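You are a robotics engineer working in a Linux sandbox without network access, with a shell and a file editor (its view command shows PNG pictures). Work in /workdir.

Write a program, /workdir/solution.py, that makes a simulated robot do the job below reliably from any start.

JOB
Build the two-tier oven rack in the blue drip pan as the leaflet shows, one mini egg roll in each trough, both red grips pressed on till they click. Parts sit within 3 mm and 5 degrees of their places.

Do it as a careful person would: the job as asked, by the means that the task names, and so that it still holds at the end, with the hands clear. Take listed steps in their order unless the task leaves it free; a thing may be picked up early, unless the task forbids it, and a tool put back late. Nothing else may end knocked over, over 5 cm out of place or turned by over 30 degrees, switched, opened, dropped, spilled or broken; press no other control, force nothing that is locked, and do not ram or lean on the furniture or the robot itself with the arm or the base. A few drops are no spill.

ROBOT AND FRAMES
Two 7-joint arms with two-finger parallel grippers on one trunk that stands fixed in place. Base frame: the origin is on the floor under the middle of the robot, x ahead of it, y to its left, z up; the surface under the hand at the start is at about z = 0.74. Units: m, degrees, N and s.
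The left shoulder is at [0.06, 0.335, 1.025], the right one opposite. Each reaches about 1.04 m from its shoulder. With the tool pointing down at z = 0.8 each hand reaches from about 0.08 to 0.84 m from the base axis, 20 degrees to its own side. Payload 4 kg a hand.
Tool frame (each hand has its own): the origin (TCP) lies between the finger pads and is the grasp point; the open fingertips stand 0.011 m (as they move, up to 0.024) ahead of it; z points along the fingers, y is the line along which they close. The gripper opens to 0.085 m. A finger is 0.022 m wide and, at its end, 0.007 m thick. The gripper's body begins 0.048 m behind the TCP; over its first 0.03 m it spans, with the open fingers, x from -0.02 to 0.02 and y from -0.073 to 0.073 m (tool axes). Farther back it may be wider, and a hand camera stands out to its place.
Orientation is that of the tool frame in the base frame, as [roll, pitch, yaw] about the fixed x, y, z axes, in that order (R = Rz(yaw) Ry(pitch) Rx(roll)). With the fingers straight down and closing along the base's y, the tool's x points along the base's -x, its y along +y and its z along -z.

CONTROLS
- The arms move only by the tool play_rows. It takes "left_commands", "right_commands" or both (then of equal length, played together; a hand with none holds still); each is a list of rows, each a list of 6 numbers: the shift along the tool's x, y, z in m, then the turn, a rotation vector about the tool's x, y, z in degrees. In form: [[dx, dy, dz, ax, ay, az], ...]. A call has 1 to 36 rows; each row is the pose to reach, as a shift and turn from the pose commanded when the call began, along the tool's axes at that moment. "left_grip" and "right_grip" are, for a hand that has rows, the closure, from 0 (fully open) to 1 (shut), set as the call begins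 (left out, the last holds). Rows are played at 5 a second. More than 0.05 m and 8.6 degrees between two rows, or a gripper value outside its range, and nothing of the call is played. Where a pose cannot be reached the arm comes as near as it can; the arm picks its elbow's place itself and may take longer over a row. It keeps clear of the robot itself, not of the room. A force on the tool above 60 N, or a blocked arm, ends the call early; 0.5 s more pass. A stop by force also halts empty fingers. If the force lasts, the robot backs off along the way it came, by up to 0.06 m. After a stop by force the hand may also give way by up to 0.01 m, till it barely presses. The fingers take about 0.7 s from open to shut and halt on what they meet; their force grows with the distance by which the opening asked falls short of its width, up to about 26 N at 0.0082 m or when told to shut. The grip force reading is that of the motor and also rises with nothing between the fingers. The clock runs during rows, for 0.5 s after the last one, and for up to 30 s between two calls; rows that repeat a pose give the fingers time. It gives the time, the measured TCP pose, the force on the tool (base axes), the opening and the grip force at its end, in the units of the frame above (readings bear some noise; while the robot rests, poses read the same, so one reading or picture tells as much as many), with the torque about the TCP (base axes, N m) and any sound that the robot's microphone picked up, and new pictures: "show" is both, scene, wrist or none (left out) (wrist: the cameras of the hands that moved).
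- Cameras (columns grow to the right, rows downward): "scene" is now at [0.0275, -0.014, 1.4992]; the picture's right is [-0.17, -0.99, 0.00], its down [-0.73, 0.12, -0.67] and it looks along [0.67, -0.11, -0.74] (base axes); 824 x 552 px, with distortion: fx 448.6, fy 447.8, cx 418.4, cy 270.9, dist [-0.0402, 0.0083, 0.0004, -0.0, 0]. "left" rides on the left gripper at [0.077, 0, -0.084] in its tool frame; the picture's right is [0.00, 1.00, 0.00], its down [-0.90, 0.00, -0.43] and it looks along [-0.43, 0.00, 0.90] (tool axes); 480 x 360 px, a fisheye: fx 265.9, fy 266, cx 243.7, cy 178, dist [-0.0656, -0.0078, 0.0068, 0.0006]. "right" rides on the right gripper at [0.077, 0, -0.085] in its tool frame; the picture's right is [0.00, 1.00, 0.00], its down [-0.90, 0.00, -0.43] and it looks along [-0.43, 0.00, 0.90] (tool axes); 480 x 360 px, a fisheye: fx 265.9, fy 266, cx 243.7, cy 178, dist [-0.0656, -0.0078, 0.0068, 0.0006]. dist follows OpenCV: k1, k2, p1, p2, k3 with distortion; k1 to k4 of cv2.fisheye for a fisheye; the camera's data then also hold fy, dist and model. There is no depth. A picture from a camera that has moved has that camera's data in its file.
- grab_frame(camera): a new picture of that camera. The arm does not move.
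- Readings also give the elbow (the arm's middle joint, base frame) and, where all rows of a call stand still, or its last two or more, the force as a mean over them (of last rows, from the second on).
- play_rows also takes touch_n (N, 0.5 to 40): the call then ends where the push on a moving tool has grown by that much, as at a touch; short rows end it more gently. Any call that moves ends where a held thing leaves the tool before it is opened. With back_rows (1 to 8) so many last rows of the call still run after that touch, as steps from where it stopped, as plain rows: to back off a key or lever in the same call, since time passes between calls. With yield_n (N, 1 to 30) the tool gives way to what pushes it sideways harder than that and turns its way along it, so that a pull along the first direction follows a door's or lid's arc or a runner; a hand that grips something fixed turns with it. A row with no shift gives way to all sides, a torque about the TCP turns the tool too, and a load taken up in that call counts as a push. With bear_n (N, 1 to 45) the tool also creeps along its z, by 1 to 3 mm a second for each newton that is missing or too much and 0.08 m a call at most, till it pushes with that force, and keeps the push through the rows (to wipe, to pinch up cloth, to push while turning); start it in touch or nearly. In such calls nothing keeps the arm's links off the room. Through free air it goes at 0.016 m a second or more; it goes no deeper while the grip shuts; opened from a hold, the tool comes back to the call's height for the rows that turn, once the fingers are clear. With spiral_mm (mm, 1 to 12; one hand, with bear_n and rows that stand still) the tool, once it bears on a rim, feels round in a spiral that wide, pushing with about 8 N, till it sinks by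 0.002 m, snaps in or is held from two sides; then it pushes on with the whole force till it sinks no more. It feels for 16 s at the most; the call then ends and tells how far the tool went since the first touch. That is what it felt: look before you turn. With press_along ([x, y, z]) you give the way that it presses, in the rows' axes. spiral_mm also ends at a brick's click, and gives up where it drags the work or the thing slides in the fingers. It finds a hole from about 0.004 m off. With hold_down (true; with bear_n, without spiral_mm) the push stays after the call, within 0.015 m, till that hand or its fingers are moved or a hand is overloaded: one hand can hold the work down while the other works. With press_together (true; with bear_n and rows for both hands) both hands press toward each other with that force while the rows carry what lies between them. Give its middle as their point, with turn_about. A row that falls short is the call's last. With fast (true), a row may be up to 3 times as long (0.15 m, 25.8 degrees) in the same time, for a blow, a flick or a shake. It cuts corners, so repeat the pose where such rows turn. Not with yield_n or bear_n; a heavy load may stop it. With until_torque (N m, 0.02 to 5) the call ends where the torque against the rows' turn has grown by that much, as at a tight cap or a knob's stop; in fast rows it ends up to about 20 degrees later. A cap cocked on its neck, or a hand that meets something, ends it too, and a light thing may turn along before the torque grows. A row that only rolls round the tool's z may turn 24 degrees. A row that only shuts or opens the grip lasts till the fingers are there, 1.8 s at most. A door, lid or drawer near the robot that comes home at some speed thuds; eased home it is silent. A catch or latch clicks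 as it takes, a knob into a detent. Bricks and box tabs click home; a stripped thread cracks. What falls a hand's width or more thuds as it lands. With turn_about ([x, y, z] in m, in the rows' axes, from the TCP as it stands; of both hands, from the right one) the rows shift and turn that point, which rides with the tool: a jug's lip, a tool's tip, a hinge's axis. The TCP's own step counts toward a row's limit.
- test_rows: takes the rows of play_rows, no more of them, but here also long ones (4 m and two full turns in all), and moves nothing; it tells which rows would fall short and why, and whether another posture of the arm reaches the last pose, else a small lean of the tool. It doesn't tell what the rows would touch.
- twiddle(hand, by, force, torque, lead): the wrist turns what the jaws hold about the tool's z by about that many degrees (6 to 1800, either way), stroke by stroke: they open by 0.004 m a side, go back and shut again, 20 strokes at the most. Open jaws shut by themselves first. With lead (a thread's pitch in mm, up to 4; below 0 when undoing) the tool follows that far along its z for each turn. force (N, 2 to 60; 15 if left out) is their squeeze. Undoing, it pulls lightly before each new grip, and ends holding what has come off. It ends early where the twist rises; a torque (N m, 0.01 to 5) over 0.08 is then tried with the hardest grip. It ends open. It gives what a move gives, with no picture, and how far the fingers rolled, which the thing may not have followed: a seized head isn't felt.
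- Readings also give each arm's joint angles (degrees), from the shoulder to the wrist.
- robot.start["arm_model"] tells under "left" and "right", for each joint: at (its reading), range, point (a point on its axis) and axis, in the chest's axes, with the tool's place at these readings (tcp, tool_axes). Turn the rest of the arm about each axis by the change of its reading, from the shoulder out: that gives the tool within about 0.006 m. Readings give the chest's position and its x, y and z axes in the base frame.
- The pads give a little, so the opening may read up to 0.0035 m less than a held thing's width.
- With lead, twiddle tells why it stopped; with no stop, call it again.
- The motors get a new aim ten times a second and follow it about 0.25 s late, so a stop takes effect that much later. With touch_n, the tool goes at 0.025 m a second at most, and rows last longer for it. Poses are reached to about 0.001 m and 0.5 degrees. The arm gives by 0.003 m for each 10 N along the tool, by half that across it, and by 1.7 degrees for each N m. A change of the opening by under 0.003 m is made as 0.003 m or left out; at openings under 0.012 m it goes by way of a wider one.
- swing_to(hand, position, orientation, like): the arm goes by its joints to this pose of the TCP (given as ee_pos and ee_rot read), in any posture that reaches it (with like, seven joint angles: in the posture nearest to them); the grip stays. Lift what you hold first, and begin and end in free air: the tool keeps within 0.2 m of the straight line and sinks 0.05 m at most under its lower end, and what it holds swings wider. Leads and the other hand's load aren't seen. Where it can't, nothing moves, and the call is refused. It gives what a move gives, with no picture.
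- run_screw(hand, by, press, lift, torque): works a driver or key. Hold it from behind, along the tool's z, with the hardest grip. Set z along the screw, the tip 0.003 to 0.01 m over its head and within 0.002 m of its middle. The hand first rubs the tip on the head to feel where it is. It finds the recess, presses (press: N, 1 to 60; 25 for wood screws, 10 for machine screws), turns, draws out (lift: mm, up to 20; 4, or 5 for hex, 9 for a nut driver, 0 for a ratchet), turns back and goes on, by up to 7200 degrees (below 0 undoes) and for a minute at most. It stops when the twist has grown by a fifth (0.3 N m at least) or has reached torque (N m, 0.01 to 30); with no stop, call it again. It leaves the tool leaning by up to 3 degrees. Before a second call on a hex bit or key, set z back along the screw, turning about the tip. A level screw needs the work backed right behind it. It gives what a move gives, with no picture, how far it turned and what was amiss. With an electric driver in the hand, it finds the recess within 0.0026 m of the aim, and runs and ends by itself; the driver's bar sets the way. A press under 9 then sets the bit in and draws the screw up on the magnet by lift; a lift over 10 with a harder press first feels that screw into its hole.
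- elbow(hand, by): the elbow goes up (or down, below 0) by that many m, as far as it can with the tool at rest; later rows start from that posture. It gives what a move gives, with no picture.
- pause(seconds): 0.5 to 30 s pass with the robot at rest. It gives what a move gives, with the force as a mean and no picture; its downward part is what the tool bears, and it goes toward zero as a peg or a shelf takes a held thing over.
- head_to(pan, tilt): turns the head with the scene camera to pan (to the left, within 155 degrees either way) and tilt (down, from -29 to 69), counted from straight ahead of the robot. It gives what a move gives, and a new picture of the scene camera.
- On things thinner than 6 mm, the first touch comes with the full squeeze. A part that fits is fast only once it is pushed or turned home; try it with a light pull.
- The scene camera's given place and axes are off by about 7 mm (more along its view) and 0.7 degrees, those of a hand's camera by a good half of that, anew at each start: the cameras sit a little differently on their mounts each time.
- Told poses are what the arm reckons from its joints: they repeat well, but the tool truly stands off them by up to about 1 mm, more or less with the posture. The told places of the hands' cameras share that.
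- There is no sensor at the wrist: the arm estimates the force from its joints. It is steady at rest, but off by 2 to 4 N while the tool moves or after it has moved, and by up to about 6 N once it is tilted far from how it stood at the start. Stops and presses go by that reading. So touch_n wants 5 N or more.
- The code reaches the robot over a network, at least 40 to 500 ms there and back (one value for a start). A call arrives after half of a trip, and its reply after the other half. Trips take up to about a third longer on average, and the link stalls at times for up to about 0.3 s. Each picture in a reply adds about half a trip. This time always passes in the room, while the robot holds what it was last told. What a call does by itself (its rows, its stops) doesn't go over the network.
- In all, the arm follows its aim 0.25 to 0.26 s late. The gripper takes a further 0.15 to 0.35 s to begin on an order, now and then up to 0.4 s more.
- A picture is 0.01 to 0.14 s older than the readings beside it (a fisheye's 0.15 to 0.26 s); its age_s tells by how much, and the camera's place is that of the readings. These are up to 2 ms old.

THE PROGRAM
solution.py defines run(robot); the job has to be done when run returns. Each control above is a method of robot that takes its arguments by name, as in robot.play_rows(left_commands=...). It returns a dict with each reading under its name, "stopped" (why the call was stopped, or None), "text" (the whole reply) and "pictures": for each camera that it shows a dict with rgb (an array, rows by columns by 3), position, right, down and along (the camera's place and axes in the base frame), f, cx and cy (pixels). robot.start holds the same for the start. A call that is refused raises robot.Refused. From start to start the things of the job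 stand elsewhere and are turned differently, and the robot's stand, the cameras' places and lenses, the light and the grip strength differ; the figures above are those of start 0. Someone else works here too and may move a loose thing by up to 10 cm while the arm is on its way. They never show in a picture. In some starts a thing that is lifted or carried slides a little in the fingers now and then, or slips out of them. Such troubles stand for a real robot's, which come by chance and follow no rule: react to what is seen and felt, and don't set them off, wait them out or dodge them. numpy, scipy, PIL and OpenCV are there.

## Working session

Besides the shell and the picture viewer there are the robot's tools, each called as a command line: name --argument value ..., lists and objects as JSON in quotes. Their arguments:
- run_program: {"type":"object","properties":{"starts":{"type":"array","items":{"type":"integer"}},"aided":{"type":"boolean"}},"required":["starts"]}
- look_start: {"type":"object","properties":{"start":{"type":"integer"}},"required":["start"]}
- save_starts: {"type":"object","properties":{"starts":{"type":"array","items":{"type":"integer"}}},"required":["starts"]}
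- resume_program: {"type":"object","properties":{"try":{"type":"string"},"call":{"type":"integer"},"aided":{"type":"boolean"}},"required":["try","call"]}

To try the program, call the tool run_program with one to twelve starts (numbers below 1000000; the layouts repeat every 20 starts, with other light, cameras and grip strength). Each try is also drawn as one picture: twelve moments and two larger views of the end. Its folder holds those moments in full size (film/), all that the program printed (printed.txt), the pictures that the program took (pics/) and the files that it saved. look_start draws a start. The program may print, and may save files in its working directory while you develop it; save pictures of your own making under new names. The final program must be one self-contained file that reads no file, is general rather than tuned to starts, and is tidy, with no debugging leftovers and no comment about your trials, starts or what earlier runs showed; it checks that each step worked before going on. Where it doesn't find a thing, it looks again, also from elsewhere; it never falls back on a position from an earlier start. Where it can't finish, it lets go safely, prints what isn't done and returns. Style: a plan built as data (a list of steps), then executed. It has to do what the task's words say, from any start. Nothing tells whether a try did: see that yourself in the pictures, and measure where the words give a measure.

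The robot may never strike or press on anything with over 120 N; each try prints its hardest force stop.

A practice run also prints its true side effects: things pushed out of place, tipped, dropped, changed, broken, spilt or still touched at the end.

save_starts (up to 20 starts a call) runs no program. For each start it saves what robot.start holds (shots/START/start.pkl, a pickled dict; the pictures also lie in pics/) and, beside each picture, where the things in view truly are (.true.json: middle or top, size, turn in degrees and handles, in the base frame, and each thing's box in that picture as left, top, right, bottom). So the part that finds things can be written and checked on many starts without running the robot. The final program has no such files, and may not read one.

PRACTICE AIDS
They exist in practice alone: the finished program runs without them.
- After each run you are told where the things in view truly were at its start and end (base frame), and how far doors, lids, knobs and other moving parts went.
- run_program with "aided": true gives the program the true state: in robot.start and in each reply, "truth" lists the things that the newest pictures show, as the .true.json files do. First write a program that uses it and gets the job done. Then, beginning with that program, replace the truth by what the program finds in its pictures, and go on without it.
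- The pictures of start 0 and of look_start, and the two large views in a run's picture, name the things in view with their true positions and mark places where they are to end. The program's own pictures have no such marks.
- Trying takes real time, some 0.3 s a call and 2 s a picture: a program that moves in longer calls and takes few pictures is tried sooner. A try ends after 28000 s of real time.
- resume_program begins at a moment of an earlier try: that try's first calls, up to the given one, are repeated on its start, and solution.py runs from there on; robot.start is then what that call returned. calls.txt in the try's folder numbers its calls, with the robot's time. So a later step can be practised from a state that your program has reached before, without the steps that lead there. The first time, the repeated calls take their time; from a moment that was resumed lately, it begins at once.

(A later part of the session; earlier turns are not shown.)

```bash
cd /workdir; ls; ls runs; cat xlib.py; echo ------; cat solution.py
```

```text
__pycache__
pics
runs
shots
solution.py
start0
tmp
xlib.py
xvis.py
002_start0
003_start0
004_start0
004_start5
004_start8
005_start0
006_start0
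007_start0
import numpy as np, cv2, os, pickle, sys
from scipy.spatial.transform import Rotation as Rot
np.set_printoptions(suppress=True,linewidth=200)
def T_of(r, hand):
    T=np.eye(4); T[:3,:3]=Rot.from_euler('xyz',r[hand+'_ee_rot'],degrees=True).as_matrix(); T[:3,3]=r[hand+'_ee_pos']; return T
def mk(p,R):
    T=np.eye(4); T[:3,:3]=R; T[:3,3]=p; return T
def down(yaw, lean=0):
    return Rot.from_euler('z',yaw,degrees=True).as_matrix()@Rot.from_euler('y',-lean,degrees=True).as_matrix()@np.diag([-1.,1,-1])
CAM=np.array([0.077,0,-0.085]); AL=np.array([-0.4326,0,0.9016])
def view(target,dist,yaw,lean,off=0):
    a=np.radians(25.63-off); al=np.array([-np.sin(a),0,np.cos(a)])
    R=down(yaw,lean); return mk(np.array(target)-R@(CAM+al*dist),R)
class B:
    def __init__(s,robot): s.r=robot; s.last=dict(robot.start); s.n=0
    def T(s,h): return T_of(s.last,h)
    def rows(s,hand,T,step=0.04):
        T0=T_of(s.last,hand); D=np.linalg.inv(T0)@T
        rv=Rot.from_matrix(D[:3,:3]).as_rotvec(degrees=True); d=D[:3,3]
        n=int(min(35,max(1,np.ceil(np.linalg.norm(d)/step),np.ceil(np.linalg.norm(rv)/8))))
        rows=[list(d*(i+1)/n)+list(rv*(i+1)/n) for i in range(n)]
        return rows+[rows[-1]]
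    def move(s,hand,T,step=0.04,quiet=False,**kw):
        rows=s.rows(hand,T,step)
        s.last=s.r.play_rows(**{hand+'_commands':rows},**kw)
        E=np.linalg.inv(T)@T_of(s.last,hand)
        if not quiet: s.say(hand,'move err %s %s'%((E[:3,3]*1000).round(1),Rot.from_matrix(E[:3,:3]).as_rotvec(degrees=True).round(2)))
        return s.last
    def say(s,h,t=''):
        l=s.last; print(t,l[h+'_ee_pos'],'F',l[h+'_ft_force'],'M',l[h+'_ft_torque'],'gap',l[h+'_finger_gap'],l[h+'_gripper_force'],l['stopped'],[x for x in l['text'].split('\n') if 'sound' in x or 'heard' in x])
    def grip(s,h,g,n=1):
        s.last=s.r.play_rows(**{h+'_commands':[[0]*6]*n,h+'_grip':g}); s.say(h,'grip %.3f'%g); return s.last
    def up(s,h,z):
        T=s.T(h); T[2,3]=z; return s.move(h,T)
    def pic(s,cam,name):
        r=s.r.grab_frame(camera=cam); r['state']={k:v for k,v in s.last.items() if k not in('pictures',)}
        pickle.dump(r,open(f'x_{name}.pkl','wb')); return r

def tip(gap): return 0.011+(np.sqrt(.05715**2-(gap/2-.0049)**2)-.04304)*0.935
def clo(gap): return float(np.clip(1-gap/0.0852,0,1))
def wrap(a,lo): return (a-lo)%180+lo
def things(tr,name): return [t for t in tr if t['name']==name]
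def at(T,z): U=T.copy(); U[2,3]=z; return U
def sh(T,d): U=T.copy(); U[:3,3]+=d; return U
def rz(a): return Rot.from_euler('z',a,degrees=True).as_matrix()
def extra(r):
    return [l for l in r['text'].split('\n') if not l.startswith(('left_','right_','chest','head','clock'))]
------
import sys; sys.path.insert(0,'/workdir')
from xlib import *
def run(robot):
    b=B(robot); h='right'
    show=lambda r,n,c=None: print(n,[(t['centre'],t['yaw'],t['tilt'],t['foot_top_z']) for t in things(r['truth'],n) if c is None or np.linalg.norm(np.array(t['centre'])[:2]-c[:2])<.02])
    b.last=robot.pause(seconds=.5); py=-76.3
    G=mk([.3903,-.1785,.743+tip(.044)],down(-135.5))
    b.move(h,at(G,.95),right_grip=clo(.056),quiet=True); b.move(h,at(G,.81),quiet=True); b.pic(h,'g0')
    b.move(h,G,.02); b.grip(h,1); b.up(h,.80); b.pic(h,'g1')
    S=mk([.43,-.40,G[2,3]],down(-90)); b.move(h,at(S,.8),quiet=True); b.move(h,sh(S,[0,0,.001]),.01); b.grip(h,clo(.056)); b.up(h,.81); r=b.pic(h,'g2'); show(r,'red grip')
    c=np.array([.43,-.40,.748]); u=np.array([0,1.,0])
    G=mk(c+u*.003+[0,0,.003],down(-90,-52)); G[:3,3]-=G[:3,2]*tip(.044)
    b.move(h,at(G,.83)); b.pic(h,'g3'); print(b.last['right_joint angles'])
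    b.move(h,G,.02); b.pic(h,'g4'); b.grip(h,1)
    O=mk(c,np.c_[[0,0,1],np.cross(-u,[0,0,1]),-u]); H=np.linalg.inv(b.T(h))@O
    b.up(h,.80)
    P=mk([.43,-.40,.754],rz(90))@np.linalg.inv(H)
    b.move(h,sh(P,[0,0,.03])); b.pic(h,'g5'); print(b.last['right_joint angles'])
    b.move(h,sh(P,[0,0,-.002]),.003,touch_n=5); b.grip(h,clo(.056)); b.up(h,.83); r=b.pic(h,'g6'); show(r,'red grip')
    G=mk([.43,-.40,.748+tip(.016)],down(-180))
    b.move(h,at(G,.83),right_grip=clo(.03)); r=b.pic(h,'g7'); show(r,'red grip')
    b.move(h,G,.02); b.grip(h,1); b.up(h,.94); r=b.pic(h,'g8'); show(r,'red grip')
    t=np.array([.625,-.144,.816+.024+.008+tip(.016)])+rz(py)@[.1,0,0]
    P=mk(t,down(py-90)); print('goal',t)
    b.move(h,at(P,.94)); b.pic(h,'g9')
    b.move(h,sh(P,[0,0,.026]),.01); r=b.pic(h,'g10'); show(r,'red grip')
    b.move(h,sh(P,[0,0,-.005]),.002,touch_n=6); print(extra(b.last)); r=b.pic(h,'g11'); show(r,'red grip'); show(r,'silver upper rack')
    for f in (10,15,20,25):
        b.last=robot.play_rows(right_commands=[[0]*6]*10,bear_n=f); b.say(h,f); print(extra(b.last))
    r=b.pic(h,'g12'); show(r,'red grip'); show(r,'silver upper rack')
    b.grip(h,clo(.03)); b.up(h,.94); r=b.pic(h,'g13'); show(r,'red grip'); show(r,'silver upper rack')
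```

```bash
cd /workdir; cat xvis.py; echo -----; cat tmp/ba1.py; echo ----; cat tmp/mont.py; ls tmp
```

```text
from xlib import *
import glob
def se3(v):
    return mk(v[:3],Rot.from_rotvec(v[3:6]).as_matrix())
def planar(x,y,z,a): return mk([x,y,z],Rot.from_euler('z',a).as_matrix())
def apply(T,P): return P@T[:3,:3].T+T[:3,3]
inv=np.linalg.inv
MOUNT=mk([0.0766,0,-0.0842],Rot.from_euler('xyz',[-25.5,0,90],degrees=True).as_matrix())
class V:
    def __init__(s,f,cam=None):
        r=pickle.load(open(f,'rb')); s.name=f
        s.hand=cam or list(r['pictures'])[0]; p=r['pictures'][s.hand]; s.p=p; s.rgb=p['rgb']
        st=r.get('state',r); s.st=st; s.cmd=r.get('cmd')
        s.tool=T_of(st,s.hand); s.gap=st[s.hand+'_finger_gap']
        R=np.c_[p['right'],p['down'],p['along']]; u,_,vt=np.linalg.svd(R)
        s.cam=mk(p['position'],u@vt)
    def proj(s,C,fs=1.0):
        p=s.p; r=np.hypot(C[:,0],C[:,1])+1e-12; th=np.arctan2(r,C[:,2]); k=p['dist']; t2=th*th
        d=th*(1+t2*(k[0]+t2*(k[1]+t2*(k[2]+t2*k[3]))))/r*fs
        return np.c_[p['f']*d*C[:,0]+p['cx'],p['fy']*d*C[:,1]+p['cy']]
    def rays(s,uv):
        p=s.p; K=np.array([[p['f'],0,p['cx']],[0,p['fy'],p['cy']],[0,0,1]])
        q=cv2.fisheye.undistortPoints(np.array(uv,float).reshape(-1,1,2),K,np.array(p['dist'],float)).reshape(-1,2)
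        d=np.c_[q,np.ones(len(q))]; return d/np.linalg.norm(d,axis=1,keepdims=True)
def circle(c,r,n=24):
    a=np.arange(n)*2*np.pi/n; return np.c_[c[0]+r*np.cos(a),c[1]+r*np.sin(a),np.full(n,c[2])]
def box(x,y,z): return np.array([[a,b,c] for a in x for b in y for c in z],float)
def wire(p,q,r,n=12):
    p=np.array(p,float);q=np.array(q,float); t=(q-p)/np.linalg.norm(q-p); e=np.cross(t,[0.0,0.01,1] if abs(t[2])<.9 else [1,0,0]); e/=np.linalg.norm(e); f=np.cross(t,e)
    a=np.arange(n)*2*np.pi/n; c=r*(np.outer(np.cos(a),e)+np.outer(np.sin(a),f)); return np.vstack([p+c,q+c])
def rrect(a,b,r,z,n=6):
    out=[]
    for k,(sx,sy) in enumerate([(1,1),(-1,1),(-1,-1),(1,-1)]):
        t=(k+np.linspace(0,1,n))*np.pi/2; out.append(np.c_[sx*(a-r)+r*np.cos(t),sy*(b-r)+r*np.sin(t),np.full(n,z)])
    return np.vstack(out)
def outline(v,pieces,T,spacing=3.0,occl=None):
    I=[];J=[];W=[];K=[];off=0; mask=np.zeros(v.rgb.shape[:2],np.uint8)
    for k,P in enumerate(pieces):
        C=apply(T,P); c=C.mean(0); c/=np.linalg.norm(c); o=off; off+=len(P)
        if c[2]<0.2 or (C@c).min()<0.01: continue
        e=np.cross([0,1,0],c); e/=np.linalg.norm(e); f=np.cross(c,e)
        q=np.c_[C@e,C@f]/(C@c)[:,None]*v.p['f']
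        h=cv2.convexHull(q.astype(np.float32),returnPoints=False).ravel(); h=np.r_[h,h[0]]
        L=np.r_[0,np.cumsum(np.linalg.norm(np.diff(q[h],axis=0),axis=1))]
        n=max(8,int(L[-1]/spacing)); u=np.interp((np.arange(n)+.5)*L[-1]/n,L,np.arange(len(h))); i=u.astype(int)
        I.append(o+h[i]);J.append(o+h[i+1]);W.append(u-i);K.append(np.full(n,k))
        uu=np.sort(np.r_[u,np.arange(len(h)-1)]); ii=uu.astype(int); w=(uu-ii)[:,None]
        cv2.fillPoly(mask,[np.round(v.proj(C[h[ii]]*(1-w)+C[h[ii+1]]*w)*8).astype(np.int32)],1,shift=3)
    if not I: return dict(I=np.zeros(0,int),J=np.zeros(0,int),W=np.zeros(0),K=np.zeros(0,int),uv=np.zeros((0,2)),n=np.zeros((0,2)))
    I,J,W,K=map(np.concatenate,(I,J,W,K)); C=apply(T,np.vstack(pieces)); P=C[I]*(1-W[:,None])+C[J]*W[:,None]
    uv=v.proj(P); t=v.proj(P+1e-3*(C[J]-C[I]))-uv; t/=np.linalg.norm(t,axis=1,keepdims=True)+1e-15
    n=np.c_[t[:,1],-t[:,0]]
    H,Wd=mask.shape
    ok=(uv[:,0]>6)&(uv[:,0]<Wd-7)&(uv[:,1]>6)&(uv[:,1]<H-7)&(np.hypot(uv[:,0]-v.p['cx'],uv[:,1]-v.p['cy'])<245)
    for d in (2.0,3.5):
        o=np.round(uv+d*n).astype(int).clip(0,[Wd-1,H-1]); ok&=mask[o[:,1],o[:,0]]==0
    if occl is not None:
        o=np.round(uv).astype(int).clip(0,[Wd-1,H-1]); ok&=occl[o[:,1],o[:,0]]==0
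    return dict(I=I[ok],J=J[ok],W=W[ok],K=K[ok],uv=uv[ok],n=n[ok])
def sample(F,uv):
    if uv.size==0: return np.zeros(uv.shape[:-1],np.float32)
    return cv2.remap(F,uv[...,0].astype(np.float32),uv[...,1].astype(np.float32),cv2.INTER_CUBIC,borderMode=cv2.BORDER_REPLICATE)
def search(F,o,R,thr):
    s=np.arange(-R-1,R+1.01,0.5); t=np.c_[-o['n'][:,1],o['n'][:,0]]
    pr=sum(sample(F,(o['uv']+k*t)[:,None]+s[None,:,None]*o['n'][:,None]) for k in(-1,0,1))/3
    g=(pr[:,:-3]-pr[:,3:]); sc=(s[:-3]+s[3:])/2
    pk=(g[:,1:-1]>=g[:,:-2])&(g[:,1:-1]>g[:,2:])
    i=np.argmax(np.where(pk,g[:,1:-1]*np.exp(-.5*(sc[1:-1]/R)**2),-1),1)+1; a=np.arange(len(i))
    l,c,r=g[a,i-1],g[a,i],g[a,i+1]; d=sc[i]+0.5*np.clip(0.5*(l-r)/(l-2*c+r-1e-9),-1,1)
    ok=(c>thr)&pk[a,i-1]
    o=({k:x[ok] for k,x in o.items()}); o['hit']=o['uv']+d[ok,None]*o['n']; o['str']=c[ok]; return o
def fmask(v):
    m=np.zeros((360,480),np.uint8); sh=(0.0852-v.gap)/0.0852*85
    for sg in(-1,1):
        P=np.array([[65-sh,215],[65-sh,360],[245,360],[245,270],[165-sh,265],[120-sh,210]]); cv2.fillPoly(m,[np.c_[243.7+sg*P[:,0],P[:,1]].astype(np.int32)],1)
    m[330:]=1; return m
def solve(fun,x0,steps,iters=4,c=0.7):
    x=x0.copy()
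    for _ in range(iters):
        r,pr=fun(x); Jm=np.stack([(np.r_[fun(x+np.eye(len(x))[i]*steps[i])]-np.r_[r,pr]) for i in range(len(x))],1)
        w=np.r_[1/(1+(r/c)**2),np.ones(len(pr))]
        x=x-np.linalg.solve(Jm.T@(Jm*w[:,None])+1e-9*np.eye(len(x)),Jm.T@(w*np.r_[r,pr]))*steps
    return x
def draw(v,os_,sc=2,F=None):
    im=cv2.resize(v.rgb[:,:,::-1],None,fx=sc,fy=sc,interpolation=cv2.INTER_CUBIC)
    for o in os_:
        for p in o['uv']: cv2.circle(im,tuple(np.round(((p+.5)*sc-.5)*8).astype(int)),6,(0,255,0),-1,cv2.LINE_AA,3)
    return im
def black(g):
    X,Y,R,H,b0,b1,w,wy,wr,zp,zt,pt,hw,hh=[g[k]/1000 for k in 'X Y R H b0 b1 w wy wr zp zt pt hw hh'.split()]
    P=[]
    for sx in(1,-1):
        for sy in(1,-1): P.append(np.vstack([circle([sx*X,sy*Y,0],R),circle([sx*X,sy*Y,H],R)]))
    for s in(1,-1):
        P.append(box([-X,X],[s*Y-w,s*Y+w],[b0,b1])); P.append(box([s*X-w,s*X+w],[-Y,Y],[b0,b1]))
        pts=[(-X,zp)]+[(pt*k/2,zp if k%2==0 else zt) for k in range(-4,5)]+[(X,zp)]
        for a,b in zip(pts,pts[1:]): P.append(wire([a[0],s*wy,a[1]],[b[0],s*wy,b[1]],wr))
        c=0.003
        pts=[(-hw,b1),(-hw,hh-c),(-hw+c,hh),(hw-c,hh),(hw,hh-c),(hw,b1)]
        for a,b in zip(pts,pts[1:]): P.append(wire([s*X,a[0],a[1]],[s*X,b[0],b[1]],wr))
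    return P
def chroma(v):
    a=v.rgb.astype(np.float32); return -(a.max(2)-a.min(2))
def silver(g):
    X,Y,R,H,b1,w,wy,wr,zp,zt,pt,tw,th,tt=[g[k]/1000 for k in 'X Y R H b1 w wy wr zp zt pt tw th tt'.split()]
    P=[]
    for sx in(1,-1):
        for sy in(1,-1): P.append(circle([sx*X,sy*Y,H],R))
    for s in(1,-1):
        P.append(box([-X,X],[s*Y-w,s*Y+w],[b1])); 
        for q in (1,-1): P.append(box([s*X-w,s*X+w],[q*tw,q*Y],[b1]))
        pts=[(-X,zp)]+[(pt*k/2,zp if k%2==0 else zt) for k in range(-4,5)]+[(X,zp)]
        for a,b in zip(pts,pts[1:]): P.append(wire([a[0],s*wy,a[1]],[b[0],s*wy,b[1]],wr))
        P.append(box([s*X-tt,s*X+tt],[-tw,tw],[th]))
    return P
def pan(g):
    a,b,r,h,a0,b0,r0,h0=[g[k]/1000 for k in 'a b r h a0 b0 r0 h0'.split()]
    return [np.vstack([rrect(a,b,r,h),rrect(a0,b0,r0,h0)])]
def rbox(a,b,c,r,n=4):
    return np.vstack([rrect(a-r+r*np.cos(t),b-r+r*np.cos(t),r*np.cos(t)+1e-5,s*(c-r+r*np.sin(t)),n) for s in(1,-1) for t in np.linspace(0,np.pi/2,n)])
def grip(g): return [rbox(g['a']/1e3,g['b']/1e3,g['c']/1e3,g['r']/1e3)]
def roll(g):
    L,R,e,re=[g[k]/1000 for k in 'L R e re'.split()]
    return [np.vstack([circle([0,0,s*z],r)[:,[2,0,1]] for s in(1,-1) for z,r in[(L-e,R),(L-e*.3,R-(R-re)*.3),(L,re)]])]
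def grey(v):
    a=v.rgb.astype(np.float32); return 255*(a.min(2)+4)/(a.max(2)+8)
def blue(v):
    a=v.rgb.astype(np.float32); return a[...,2]-a[...,0]
def red(v):
    a=v.rgb.astype(np.float32); return 255*(a[...,0]+a[...,2]-2*a[...,1])/(a[...,0]+a[...,1]+10)
def cream(v):
    a=v.rgb.astype(np.float32); return a[...,0]-a[...,2]
def geomfit(vs,model,g0,feat,pose,mount,fixed=(),Rs=(10,8,6,4,3,2,2,2),thr=6,zfree=False,show=None):
    keys=[k for k in g0 if k not in fixed]; n=len(vs)
    def unpack(x):
        g=dict(g0); g.update({k:x[5+i] for i,k in enumerate(keys)})
        O=planar(*x[:4]); d=x[5+len(keys):].reshape(n,3)
        return g,[inv(mk(e,np.eye(3))@v.tool@MOUNT@mount)@O for v,e in zip(vs,d)]
    x=np.r_[pose[:3],np.radians(pose[3]),0,[g0[k] for k in keys],np.zeros(3*n)]
    steps=np.r_[np.full(4,1e-5),.01,np.full(len(keys),.01),np.full(3*n,1e-5)]
    Fs=[feat(v) for v in vs]
    for it,R in enumerate(Rs):
        g,Ts=unpack(x); pcs=model(g)
        os_=[search(F,outline(v,pcs,T,occl=fmask(v)),R,thr) for v,F,T in zip(vs,Fs,Ts)]
        def res(x):
            g,Ts=unpack(x); A=np.vstack(model(g))
            return [((v.proj(apply(T,A[o['I']]*(1-o['W'][:,None])+A[o['J']]*o['W'][:,None]))-o['hit'])*o['n']).sum(1)+x[4] for v,T,o in zip(vs,Ts,os_)]
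        def fun(x):
            k=30 if it<3 else .2
            return np.concatenate(res(x)),np.r_[k*(x[5:5+len(keys)]-[g0[k] for k in keys]),(x[2]-pose[2])*(1e2 if zfree else 1e6),x[4]*10,x[5+len(keys):]*4000]
        x=solve(fun,x,steps,3,c=max(.5,R/4))
    r=res(x); print('pose',(x[:3]*1000).round(2),np.degrees(x[3]).round(2),'dil',x[4].round(2),{k:round(float(a),2) for k,a in zip(keys,x[5:])})
    print('  mad',np.array([np.median(abs(a))*1.48 for a in r]).round(2))
    return [draw(v,[o],1.3) for v,o in zip(vs,os_)]
def sheet(ims,out,cols=3):
    ims=list(ims)
    while len(ims)%cols: ims.append(ims[0]*0)
    cv2.imwrite(out,np.vstack([np.hstack(ims[i:i+cols]) for i in range(0,len(ims),cols)]))

def blobs(v,M,z):
    m=(red(v)>70).astype(np.uint8); n,lab,st,c=cv2.connectedComponentsWithStats(m); out=[]
    C=v.tool@MOUNT@M
    for k in range(1,n):
        if st[k,4]<100: continue
        d=v.rays(np.argwhere(lab==k)[:,::-1])@C[:3,:3].T; P=C[:3,3]+d*((z-C[2,3])/d[:,2])[:,None]
        out.append(cv2.minAreaRect((P[:,:2]*1000).astype(np.float32)))
    return out
-----
import sys; sys.path.insert(0,'/workdir')
from xvis import *
st=int(sys.argv[1]); mode=sys.argv[2]
init={0:(.457,-.426,-94),5:(.446,-.402,-95),8:(.447,-.421,-83)}[st]
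fs=sorted(glob.glob(f'runs/004_start{st}/x_cal*.pkl'))
if st==0: fs+=[f'runs/003_start0/x_black{i}.pkl' for i in (2,)]
vs=[V(f) for f in fs]
g0=dict(X=101,Y=59,R=8,H=28,b0=17,b1=27,w=1.5,wy=25,wr=1.5,zp=24,zt=12,pt=44,hw=16,hh=45.5); keys=list(g0)
free=[k for k in keys if k not in()]
def unpack(x):
    g=dict(g0); g.update({k:x[14+i] for i,k in enumerate(free)})
    O=mk(x[:3],Rot.from_euler('xyz',x[3:6]).as_matrix()); M=se3(x[6:12])
    Ts=[inv((v.cam if mode=='cam' else v.tool@MOUNT)@M)@O for v in vs]
    return g,Ts
x=np.r_[init[0],init[1],.74,0,0,np.radians(init[2]),np.zeros(6),0,1,[g0[k] for k in free]]
steps=np.r_[np.full(12,1e-5),.01,1e-4,np.full(len(free),.01)]
Fs=[chroma(v) for v in vs]
for it,R in enumerate([10,8,6,4,3,2,2,2]):
    g,Ts=unpack(x); pcs=black(g)
    os_=[search(F,outline(v,pcs,T,occl=fmask(v)),R,6) for v,F,T in zip(vs,Fs,Ts)]
    def res(x):
        g,Ts=unpack(x); A=np.vstack(black(g))
        return [((v.proj(apply(T,A[o['I']]*(1-o['W'][:,None])+A[o['J']]*o['W'][:,None]),x[13])-o['hit'])*o['n']).sum(1)+x[12] for v,T,o in zip(vs,Ts,os_)]
    def fun(x):
        k=30 if it<3 else .1
        return np.concatenate(res(x)),np.r_[k*(x[14:]-[g0[k] for k in free]),(x[13]-1)*(1e5 if len(sys.argv)<4 else 1),k*100*x[3:5]]
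    x=solve(fun,x,steps,3,c=max(.5,R/4))
r=res(x); print(st,mode,'pose',(x[:3]*1000).round(2),np.degrees(x[3:6]).round(2),'mount',(x[6:9]*1000).round(2),np.degrees(x[9:12]).round(2),'dil',x[12:14].round(4))
print(' ',{k:round(float(a),2) for k,a in zip(free,x[14:])}); print('  mad',np.array([np.median(abs(a))*1.48 for a in r]).round(2),np.median(abs(np.concatenate(r)))*1.48)
ims=[draw(v,[o]) for v,o in zip(vs,os_)]
cv2.imwrite('tmp/a.png',np.vstack([np.hstack([ims[0],ims[2]]),np.hstack([ims[9],ims[-1]])]))
----
import cv2,sys,numpy as np,pickle
# mont.py out scale cols files...
out,sc,cols=sys.argv[1],float(sys.argv[2]),int(sys.argv[3]); ims=[]
for f in sys.argv[4:]:
    if f.endswith('.pkl'):
        r=pickle.load(open(f,'rb')); im=list(r['pictures'].values())[0]['rgb'][:,:,::-1].copy()
    else: im=cv2.imread(f)
    if im.shape[:2]!=(360,480) and ims and ims[0].shape[:2]!=(int(im.shape[0]*sc),int(im.shape[1]*sc)): im=cv2.resize(im,(ims[0].shape[1],ims[0].shape[0]))
    else: im=cv2.resize(im,None,fx=sc,fy=sc,interpolation=cv2.INTER_CUBIC)
    cv2.putText(im,f.split('/')[-1],(5,15),0,0.5,(0,255,255),1); ims.append(im)
while len(ims)%cols: ims.append(ims[0]*0)
cv2.imwrite(out,np.vstack([np.hstack(ims[i:i+cols]) for i in range(0,len(ims),cols)]))
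a.png
b.png
ba1.py
c.png
g1.py
m0.png
m1.png
m2.png
m3.png
m4.png
mont.py
truth.py
```

resume_program --try "007_start0" --call 135 --aided true

```text
start 0: the program ran to its end; ended at 306 s after 45 calls; force stops 0; side effects: none; picture: runs/008_start0/film.png
truly, at the start (base frame, m): blue drip pan middle [0.626, -0.146, 0.749], turned -76.0 degrees; black lower rack middle [0.457, -0.426, 0.763], turned -94.0 degrees; silver upper rack middle [0.653, -0.443, 0.762], turned -95.0 degrees; rack leg middle [0.479, -0.093, 0.783], turned -99.0 degrees; rack leg middle [0.473, -0.132, 0.783], turned -99.0 degrees; rack leg middle [0.466, -0.172, 0.783], turned -99.0 degrees; rack leg middle [0.459, -0.211, 0.783], turned -99.0 degrees; mini egg roll middle [0.518, 0.224, 0.757], turned 7.0 degrees; mini egg roll middle [0.524, 0.172, 0.757], turned 7.0 degrees; mini egg roll middle [0.53, 0.121, 0.757], turned 7.0 degrees; mini egg roll middle [0.536, 0.069, 0.757], turned 7.0 degrees; mini egg roll middle [0.637, 0.238, 0.757], turned 7.0 degrees; mini egg roll middle [0.643, 0.186, 0.757], turned 7.0 degrees; mini egg roll middle [0.649, 0.134, 0.757], turned 7.0 degrees; mini egg roll middle [0.655, 0.083, 0.757], turned 7.0 degrees; red grip middle [0.39, -0.178, 0.748], turned 45.0 degrees
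truly, at the end (base frame, m): blue drip pan middle [0.626, -0.146, 0.749], turned -76.0 degrees; black lower rack middle [0.625, -0.144, 0.767], turned -76.0 degrees; silver upper rack middle [0.626, -0.143, 0.838], turned -76.0 degrees; rack leg middle [0.706, -0.226, 0.793], turned -1.0 degrees; rack leg middle [0.658, -0.033, 0.793], turned -1.0 degrees; rack leg middle [0.593, -0.254, 0.793], turned 0.0 degrees; rack leg middle [0.545, -0.061, 0.793], turned 0.0 degrees; mini egg roll middle [0.611, -0.08, 0.769], turned 14.0 degrees; mini egg roll middle [0.621, -0.123, 0.769], turned 14.0 degrees; mini egg roll middle [0.632, -0.166, 0.769], turned 14.0 degrees; mini egg roll middle [0.641, -0.208, 0.769], turned 14.0 degrees; mini egg roll middle [0.637, 0.238, 0.757], turned 7.0 degrees; mini egg roll middle [0.643, 0.186, 0.757], turned 7.0 degrees; mini egg roll middle [0.649, 0.134, 0.757], turned 7.0 degrees; mini egg roll middle [0.655, 0.083, 0.757], turned 7.0 degrees; red grip middle [0.65, -0.24, 0.858], turned 103.0 degrees
03 0.1 None []
grip 1.000 [0.43, -0.3991, 0.772] F [0.5, 0.2, 1.1] M [-0.02, 0.05, 0.14] gap 0.0156 26.0 None []
move err [ 0.9  0.5 -0.5] [-0.  -0.1  0.1] [0.4309, -0.3996, 0.9405] F [-1.0, 0.5, 0.0] M [-0.12, -0.15, -0.03] gap 0.0156 25.8 None []
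red grip [([0.431, -0.399, 0.922], 90.0, 0, [0.908, 0.936])]
goal [ 0.64868381 -0.24115491  0.87211418]
move err [0.  0.  1.5] [-0.1 -0.2 -0.1] [0.6487, -0.2412, 0.9385] F [-1.9, -0.7, 0.8] M [0.09, -0.37, 0.0] gap 0.0156 25.0 None []
move err [ 0.2 -0.  -0.6] [ 0.1  0.3 -0.1] [0.6489, -0.2411, 0.8987] F [0.4, -1.7, 1.4] M [0.33, 0.11, 0.03] gap 0.0156 26.0 None []
red grip [([0.649, -0.24, 0.881], 104.0, 0, [0.867, 0.895])]
move err [  0.2   0.3 -10.2] [0.1 0.2 0.4] [0.649, -0.2414, 0.8773] F [0.3, -0.8, 0.6] M [0.12, -0.05, 0.18] gap 0.016 25.8 stopped in row 15 (right hand): the force on the tool changed by as much as was asked; the commanded pose now lies on the row's line, as far along as the tool got []
["right joints allow a turn about the tool's z of: [210.0, -200.0]", "stopped in row 15 (right hand): the force on the tool changed by as much as was asked; the commanded pose now lies on the row's line, as far along as the tool got"]
red grip [([0.649, -0.24, 0.859], 103.0, 0, [0.845, 0.873])]
silver upper rack [([0.625, -0.144, 0.838], -76.0, 0, [0.816, 0.86])]
10 [0.6495, -0.2413, 0.877] F [-1.2, -1.0, 9.7] M [0.0, -0.03, 0.15] gap 0.016 25.9 None []
["right joints allow a turn about the tool's z of: [210.0, -200.0]"]
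15 [0.6499, -0.2415, 0.8761] F [-2.2, -2.0, 15.0] M [-0.02, 0.14, 0.18] gap 0.016 25.3 None ['heard: snap']
["right joints allow a turn about the tool's z of: [210.0, -200.0]", 'heard: snap']
20 [0.6502, -0.2415, 0.8761] F [-3.5, -1.4, 20.5] M [-0.04, 0.25, 0.17] gap 0.016 26.0 None []
["right joints allow a turn about the tool's z of: [210.0, -200.0]"]
25 [0.6503, -0.2414, 0.876] F [-3.0, -2.1, 24.8] M [-0.03, 0.35, 0.17] gap 0.016 25.7 None []
["right joints allow a turn about the tool's z of: [210.0, -200.0]"]
red grip [([0.65, -0.24, 0.858], 103.0, 0, [0.844, 0.872])]
silver upper rack [([0.626, -0.143, 0.838], -76.0, 0, [0.816, 0.86])]
grip 0.648 [0.6504, -0.2413, 0.8756] F [-0.1, -0.3, 1.3] M [0.07, -0.04, 0.1] gap 0.03 0.0 None []
move err [-1.  -0.5 15. ] [ 0.1 -0.4  0. ] [0.6495, -0.241, 0.925] F [0.6, -0.6, 0.9] M [0.1, 0.05, 0.17] gap 0.03 0.1 None []
red grip [([0.65, -0.24, 0.858], 103.0, 0, [0.844, 0.872])]
silver upper rack [([0.626, -0.143, 0.838], -76.0, 0, [0.816, 0.86])]
```

```bash
cd /workdir; cat runs/008_start0/printed.txt | cut -c1-260; python tmp/mont.py tmp/a.png 1 4 $(for i in 0 1 2 3 4 5 6 7 8 9 10 11 12 13; do echo runs/008_start0/x_g$i.pkl; done)
```

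```text
move err [ 0.7 -0.  -0.5] [-0.1 -0.1  0.2] [0.3908, -0.178, 0.7652] F [1.1, -1.2, 1.3] M [0.13, 0.19, 0.13] gap 0.0564 0.0 None []
grip 1.000 [0.3908, -0.1779, 0.7654] F [-0.8, -0.4, 0.8] M [0.05, -0.09, 0.11] gap 0.0424 25.7 None []
move err [-1.1  0.5  0.3] [-0. -0. -0.] [0.3904, -0.179, 0.7997] F [-1.3, -0.7, -0.7] M [0.12, -0.24, -0.08] gap 0.0424 25.8 None []
move err [ 0.   0.6 -0.5] [0.1 0.2 0.2] [0.4306, -0.4, 0.7662] F [-0.7, -0.8, 0.3] M [0.29, -0.26, 0.09] gap 0.0424 25.7 None []
grip 0.343 [0.4306, -0.4, 0.7664] F [-0.6, -0.7, 0.5] M [0.28, -0.25, 0.08] gap 0.056 0.1 None []
move err [ 0.2 -0.6  0. ] [ 0.  -0.1  0. ] [0.43, -0.3998, 0.81] F [0.2, -1.2, 0.1] M [0.26, 0.06, 0.12] gap 0.056 0.1 None []
red grip [([0.431, -0.4, 0.748], 89.0, 90, [0.74, 0.756])]
move err [ 0.2  0.6 -0.2] [ 0.26 -0.1  -0.12] [0.4306, -0.4142, 0.8303] F [-0.7, -1.1, 0.2] M [0.19, 0.16, -0.04] gap 0.056 0.0 None []
[-75.4, 73.5, -65.1, 95.1, 16.5, 65.6, 103.8]
move err [-0.5  0.5  0. ] [-0.04  0.    0.18] [0.4305, -0.4144, 0.764] F [-0.1, -2.2, 2.2] M [0.02, 0.25, -0.02] gap 0.056 0.2 None []
grip 1.000 [0.4304, -0.4141, 0.7643] F [-1.5, -1.6, 1.2] M [0.11, 0.15, -0.13] gap 0.0424 25.7 None []
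move err [ 0.2 -0.5 -0.1] [-0. -0.  0.] [0.4299, -0.4141, 0.8002] F [-0.3, -1.6, -1.1] M [0.27, 0.2, -0.1] gap 0.0424 26.0 None []
move err [ 0.5  0.3 -0. ] [0.04 0.3  0.21] [0.4307, -0.3833, 0.7978] F [-0.1, -1.1, 0.3] M [0.21, -0.21, 0.06] gap 0.0424 25.6 None []
[7.2, 44.2, -18.2, 116.3, 59.6, 58.2, 17.7]
move err [-1.3 -0.1 -1.3] [-0.23 -0.2  -0.26] [0.4303, -0.3839, 0.7679] F [0.7, -0.4, 2.7] M [0.21, -0.05, 0.11] gap 0.0424 25.5 stopped in row 12 (right hand): the force on the tool changed by as much as was asked; the commanded pose now lies on the row's lin
grip 0.343 [0.4302, -0.3839, 0.7679] F [0.7, -0.3, 2.0] M [0.22, -0.06, 0.11] gap 0.056 0.1 None []
move err [0.1 0.2 0.3] [-0.   0.1  0. ] [0.4304, -0.384, 0.8297] F [-1.0, 0.0, -0.4] M [0.18, -0.34, 0.26] gap 0.056 0.0 None []
red grip [([0.43, -0.4, 0.754], 90.0, 0, [0.74, 0.768])]
move err [ 0.   0.4 -0.5] [-0.3 -0.2 -0. ] [0.43, -0.4004, 0.8305] F [-0.3, 0.0, 0.1] M [0.11, 0.02, 0.08] gap 0.03 0.1 None []
red grip [([0.43, -0.4, 0.754], 90.0, 0, [0.74, 0.768])]
move err [ 0.  -1.   0.4] [ 0.2  0.2 -0.1] [0.43, -0.399, 0.7717] F [-0.6, -0.1, -0.6] M [0.05, -0.01, 0.11] gap 0.03 0.1 None []
grip 1.000 [0.43, -0.3991, 0.772] F [0.5, 0.2, 1.1] M [-0.02, 0.05, 0.14] gap 0.0156 26.0 None []
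move err [ 0.9  0.5 -0.5] [-0.  -0.1  0.1] [0.4309, -0.3996, 0.9405] F [-1.0, 0.5, 0.0] M [-0.12, -0.15, -0.03] gap 0.0156 25.8 None []
red grip [([0.431, -0.399, 0.922], 90.0, 0, [0.908, 0.936])]
goal [ 0.64868381 -0.24115491  0.87211418]
move err [0.  0.  1.5] [-0.1 -0.2 -0.1] [0.6487, -0.2412, 0.9385] F [-1.9, -0.7, 0.8] M [0.09, -0.37, 0.0] gap 0.0156 25.0 None []
move err [ 0.2 -0.  -0.6] [ 0.1  0.3 -0.1] [0.6489, -0.2411, 0.8987] F [0.4, -1.7, 1.4] M [0.33, 0.11, 0.03] gap 0.0156 26.0 None []
red grip [([0.649, -0.24, 0.881], 104.0, 0, [0.867, 0.895])]
move err [  0.2   0.3 -10.2] [0.1 0.2 0.4] [0.649, -0.2414, 0.8773] F [0.3, -0.8, 0.6] M [0.12, -0.05, 0.18] gap 0.016 25.8 stopped in row 15 (right hand): the force on the tool changed by as much as was asked; the commanded pose now lies on the row's line, as
["right joints allow a turn about the tool's z of: [210.0, -200.0]", "stopped in row 15 (right hand): the force on the tool changed by as much as was asked; the commanded pose now lies on the row's line, as far along as the tool got"]
red grip [([0.649, -0.24, 0.859], 103.0, 0, [0.845, 0.873])]
silver upper rack [([0.625, -0.144, 0.838], -76.0, 0, [0.816, 0.86])]
10 [0.6495, -0.2413, 0.877] F [-1.2, -1.0, 9.7] M [0.0, -0.03, 0.15] gap 0.016 25.9 None []
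["right joints allow a turn about the tool's z of: [210.0, -200.0]"]
15 [0.6499, -0.2415, 0.8761] F [-2.2, -2.0, 15.0] M [-0.02, 0.14, 0.18] gap 0.016 25.3 None ['heard: snap']
["right joints allow a turn about the tool's z of: [210.0, -200.0]", 'heard: snap']
20 [0.6502, -0.2415, 0.8761] F [-3.5, -1.4, 20.5] M [-0.04, 0.25, 0.17] gap 0.016 26.0 None []
["right joints allow a turn about the tool's z of: [210.0, -200.0]"]
25 [0.6503, -0.2414, 0.876] F [-3.0, -2.1, 24.8] M [-0.03, 0.35, 0.17] gap 0.016 25.7 None []
["right joints allow a turn about the tool's z of: [210.0, -200.0]"]
red grip [([0.65, -0.24, 0.858], 103.0, 0, [0.844, 0.872])]
silver upper rack [([0.626, -0.143, 0.838], -76.0, 0, [0.816, 0.86])]
grip 0.648 [0.6504, -0.2413, 0.8756] F [-0.1, -0.3, 1.3] M [0.07, -0.04, 0.1] gap 0.03 0.0 None []
move err [-1.  -0.5 15. ] [ 0.1 -0.4  0. ] [0.6495, -0.241, 0.925] F [0.6, -0.6, 0.9] M [0.1, 0.05, 0.17] gap 0.03 0.1 None []
red grip [([0.65, -0.24, 0.858], 103.0, 0, [0.844, 0.872])]
silver upper rack [([0.626, -0.143, 0.838], -76.0, 0, [0.816, 0.86])]
```

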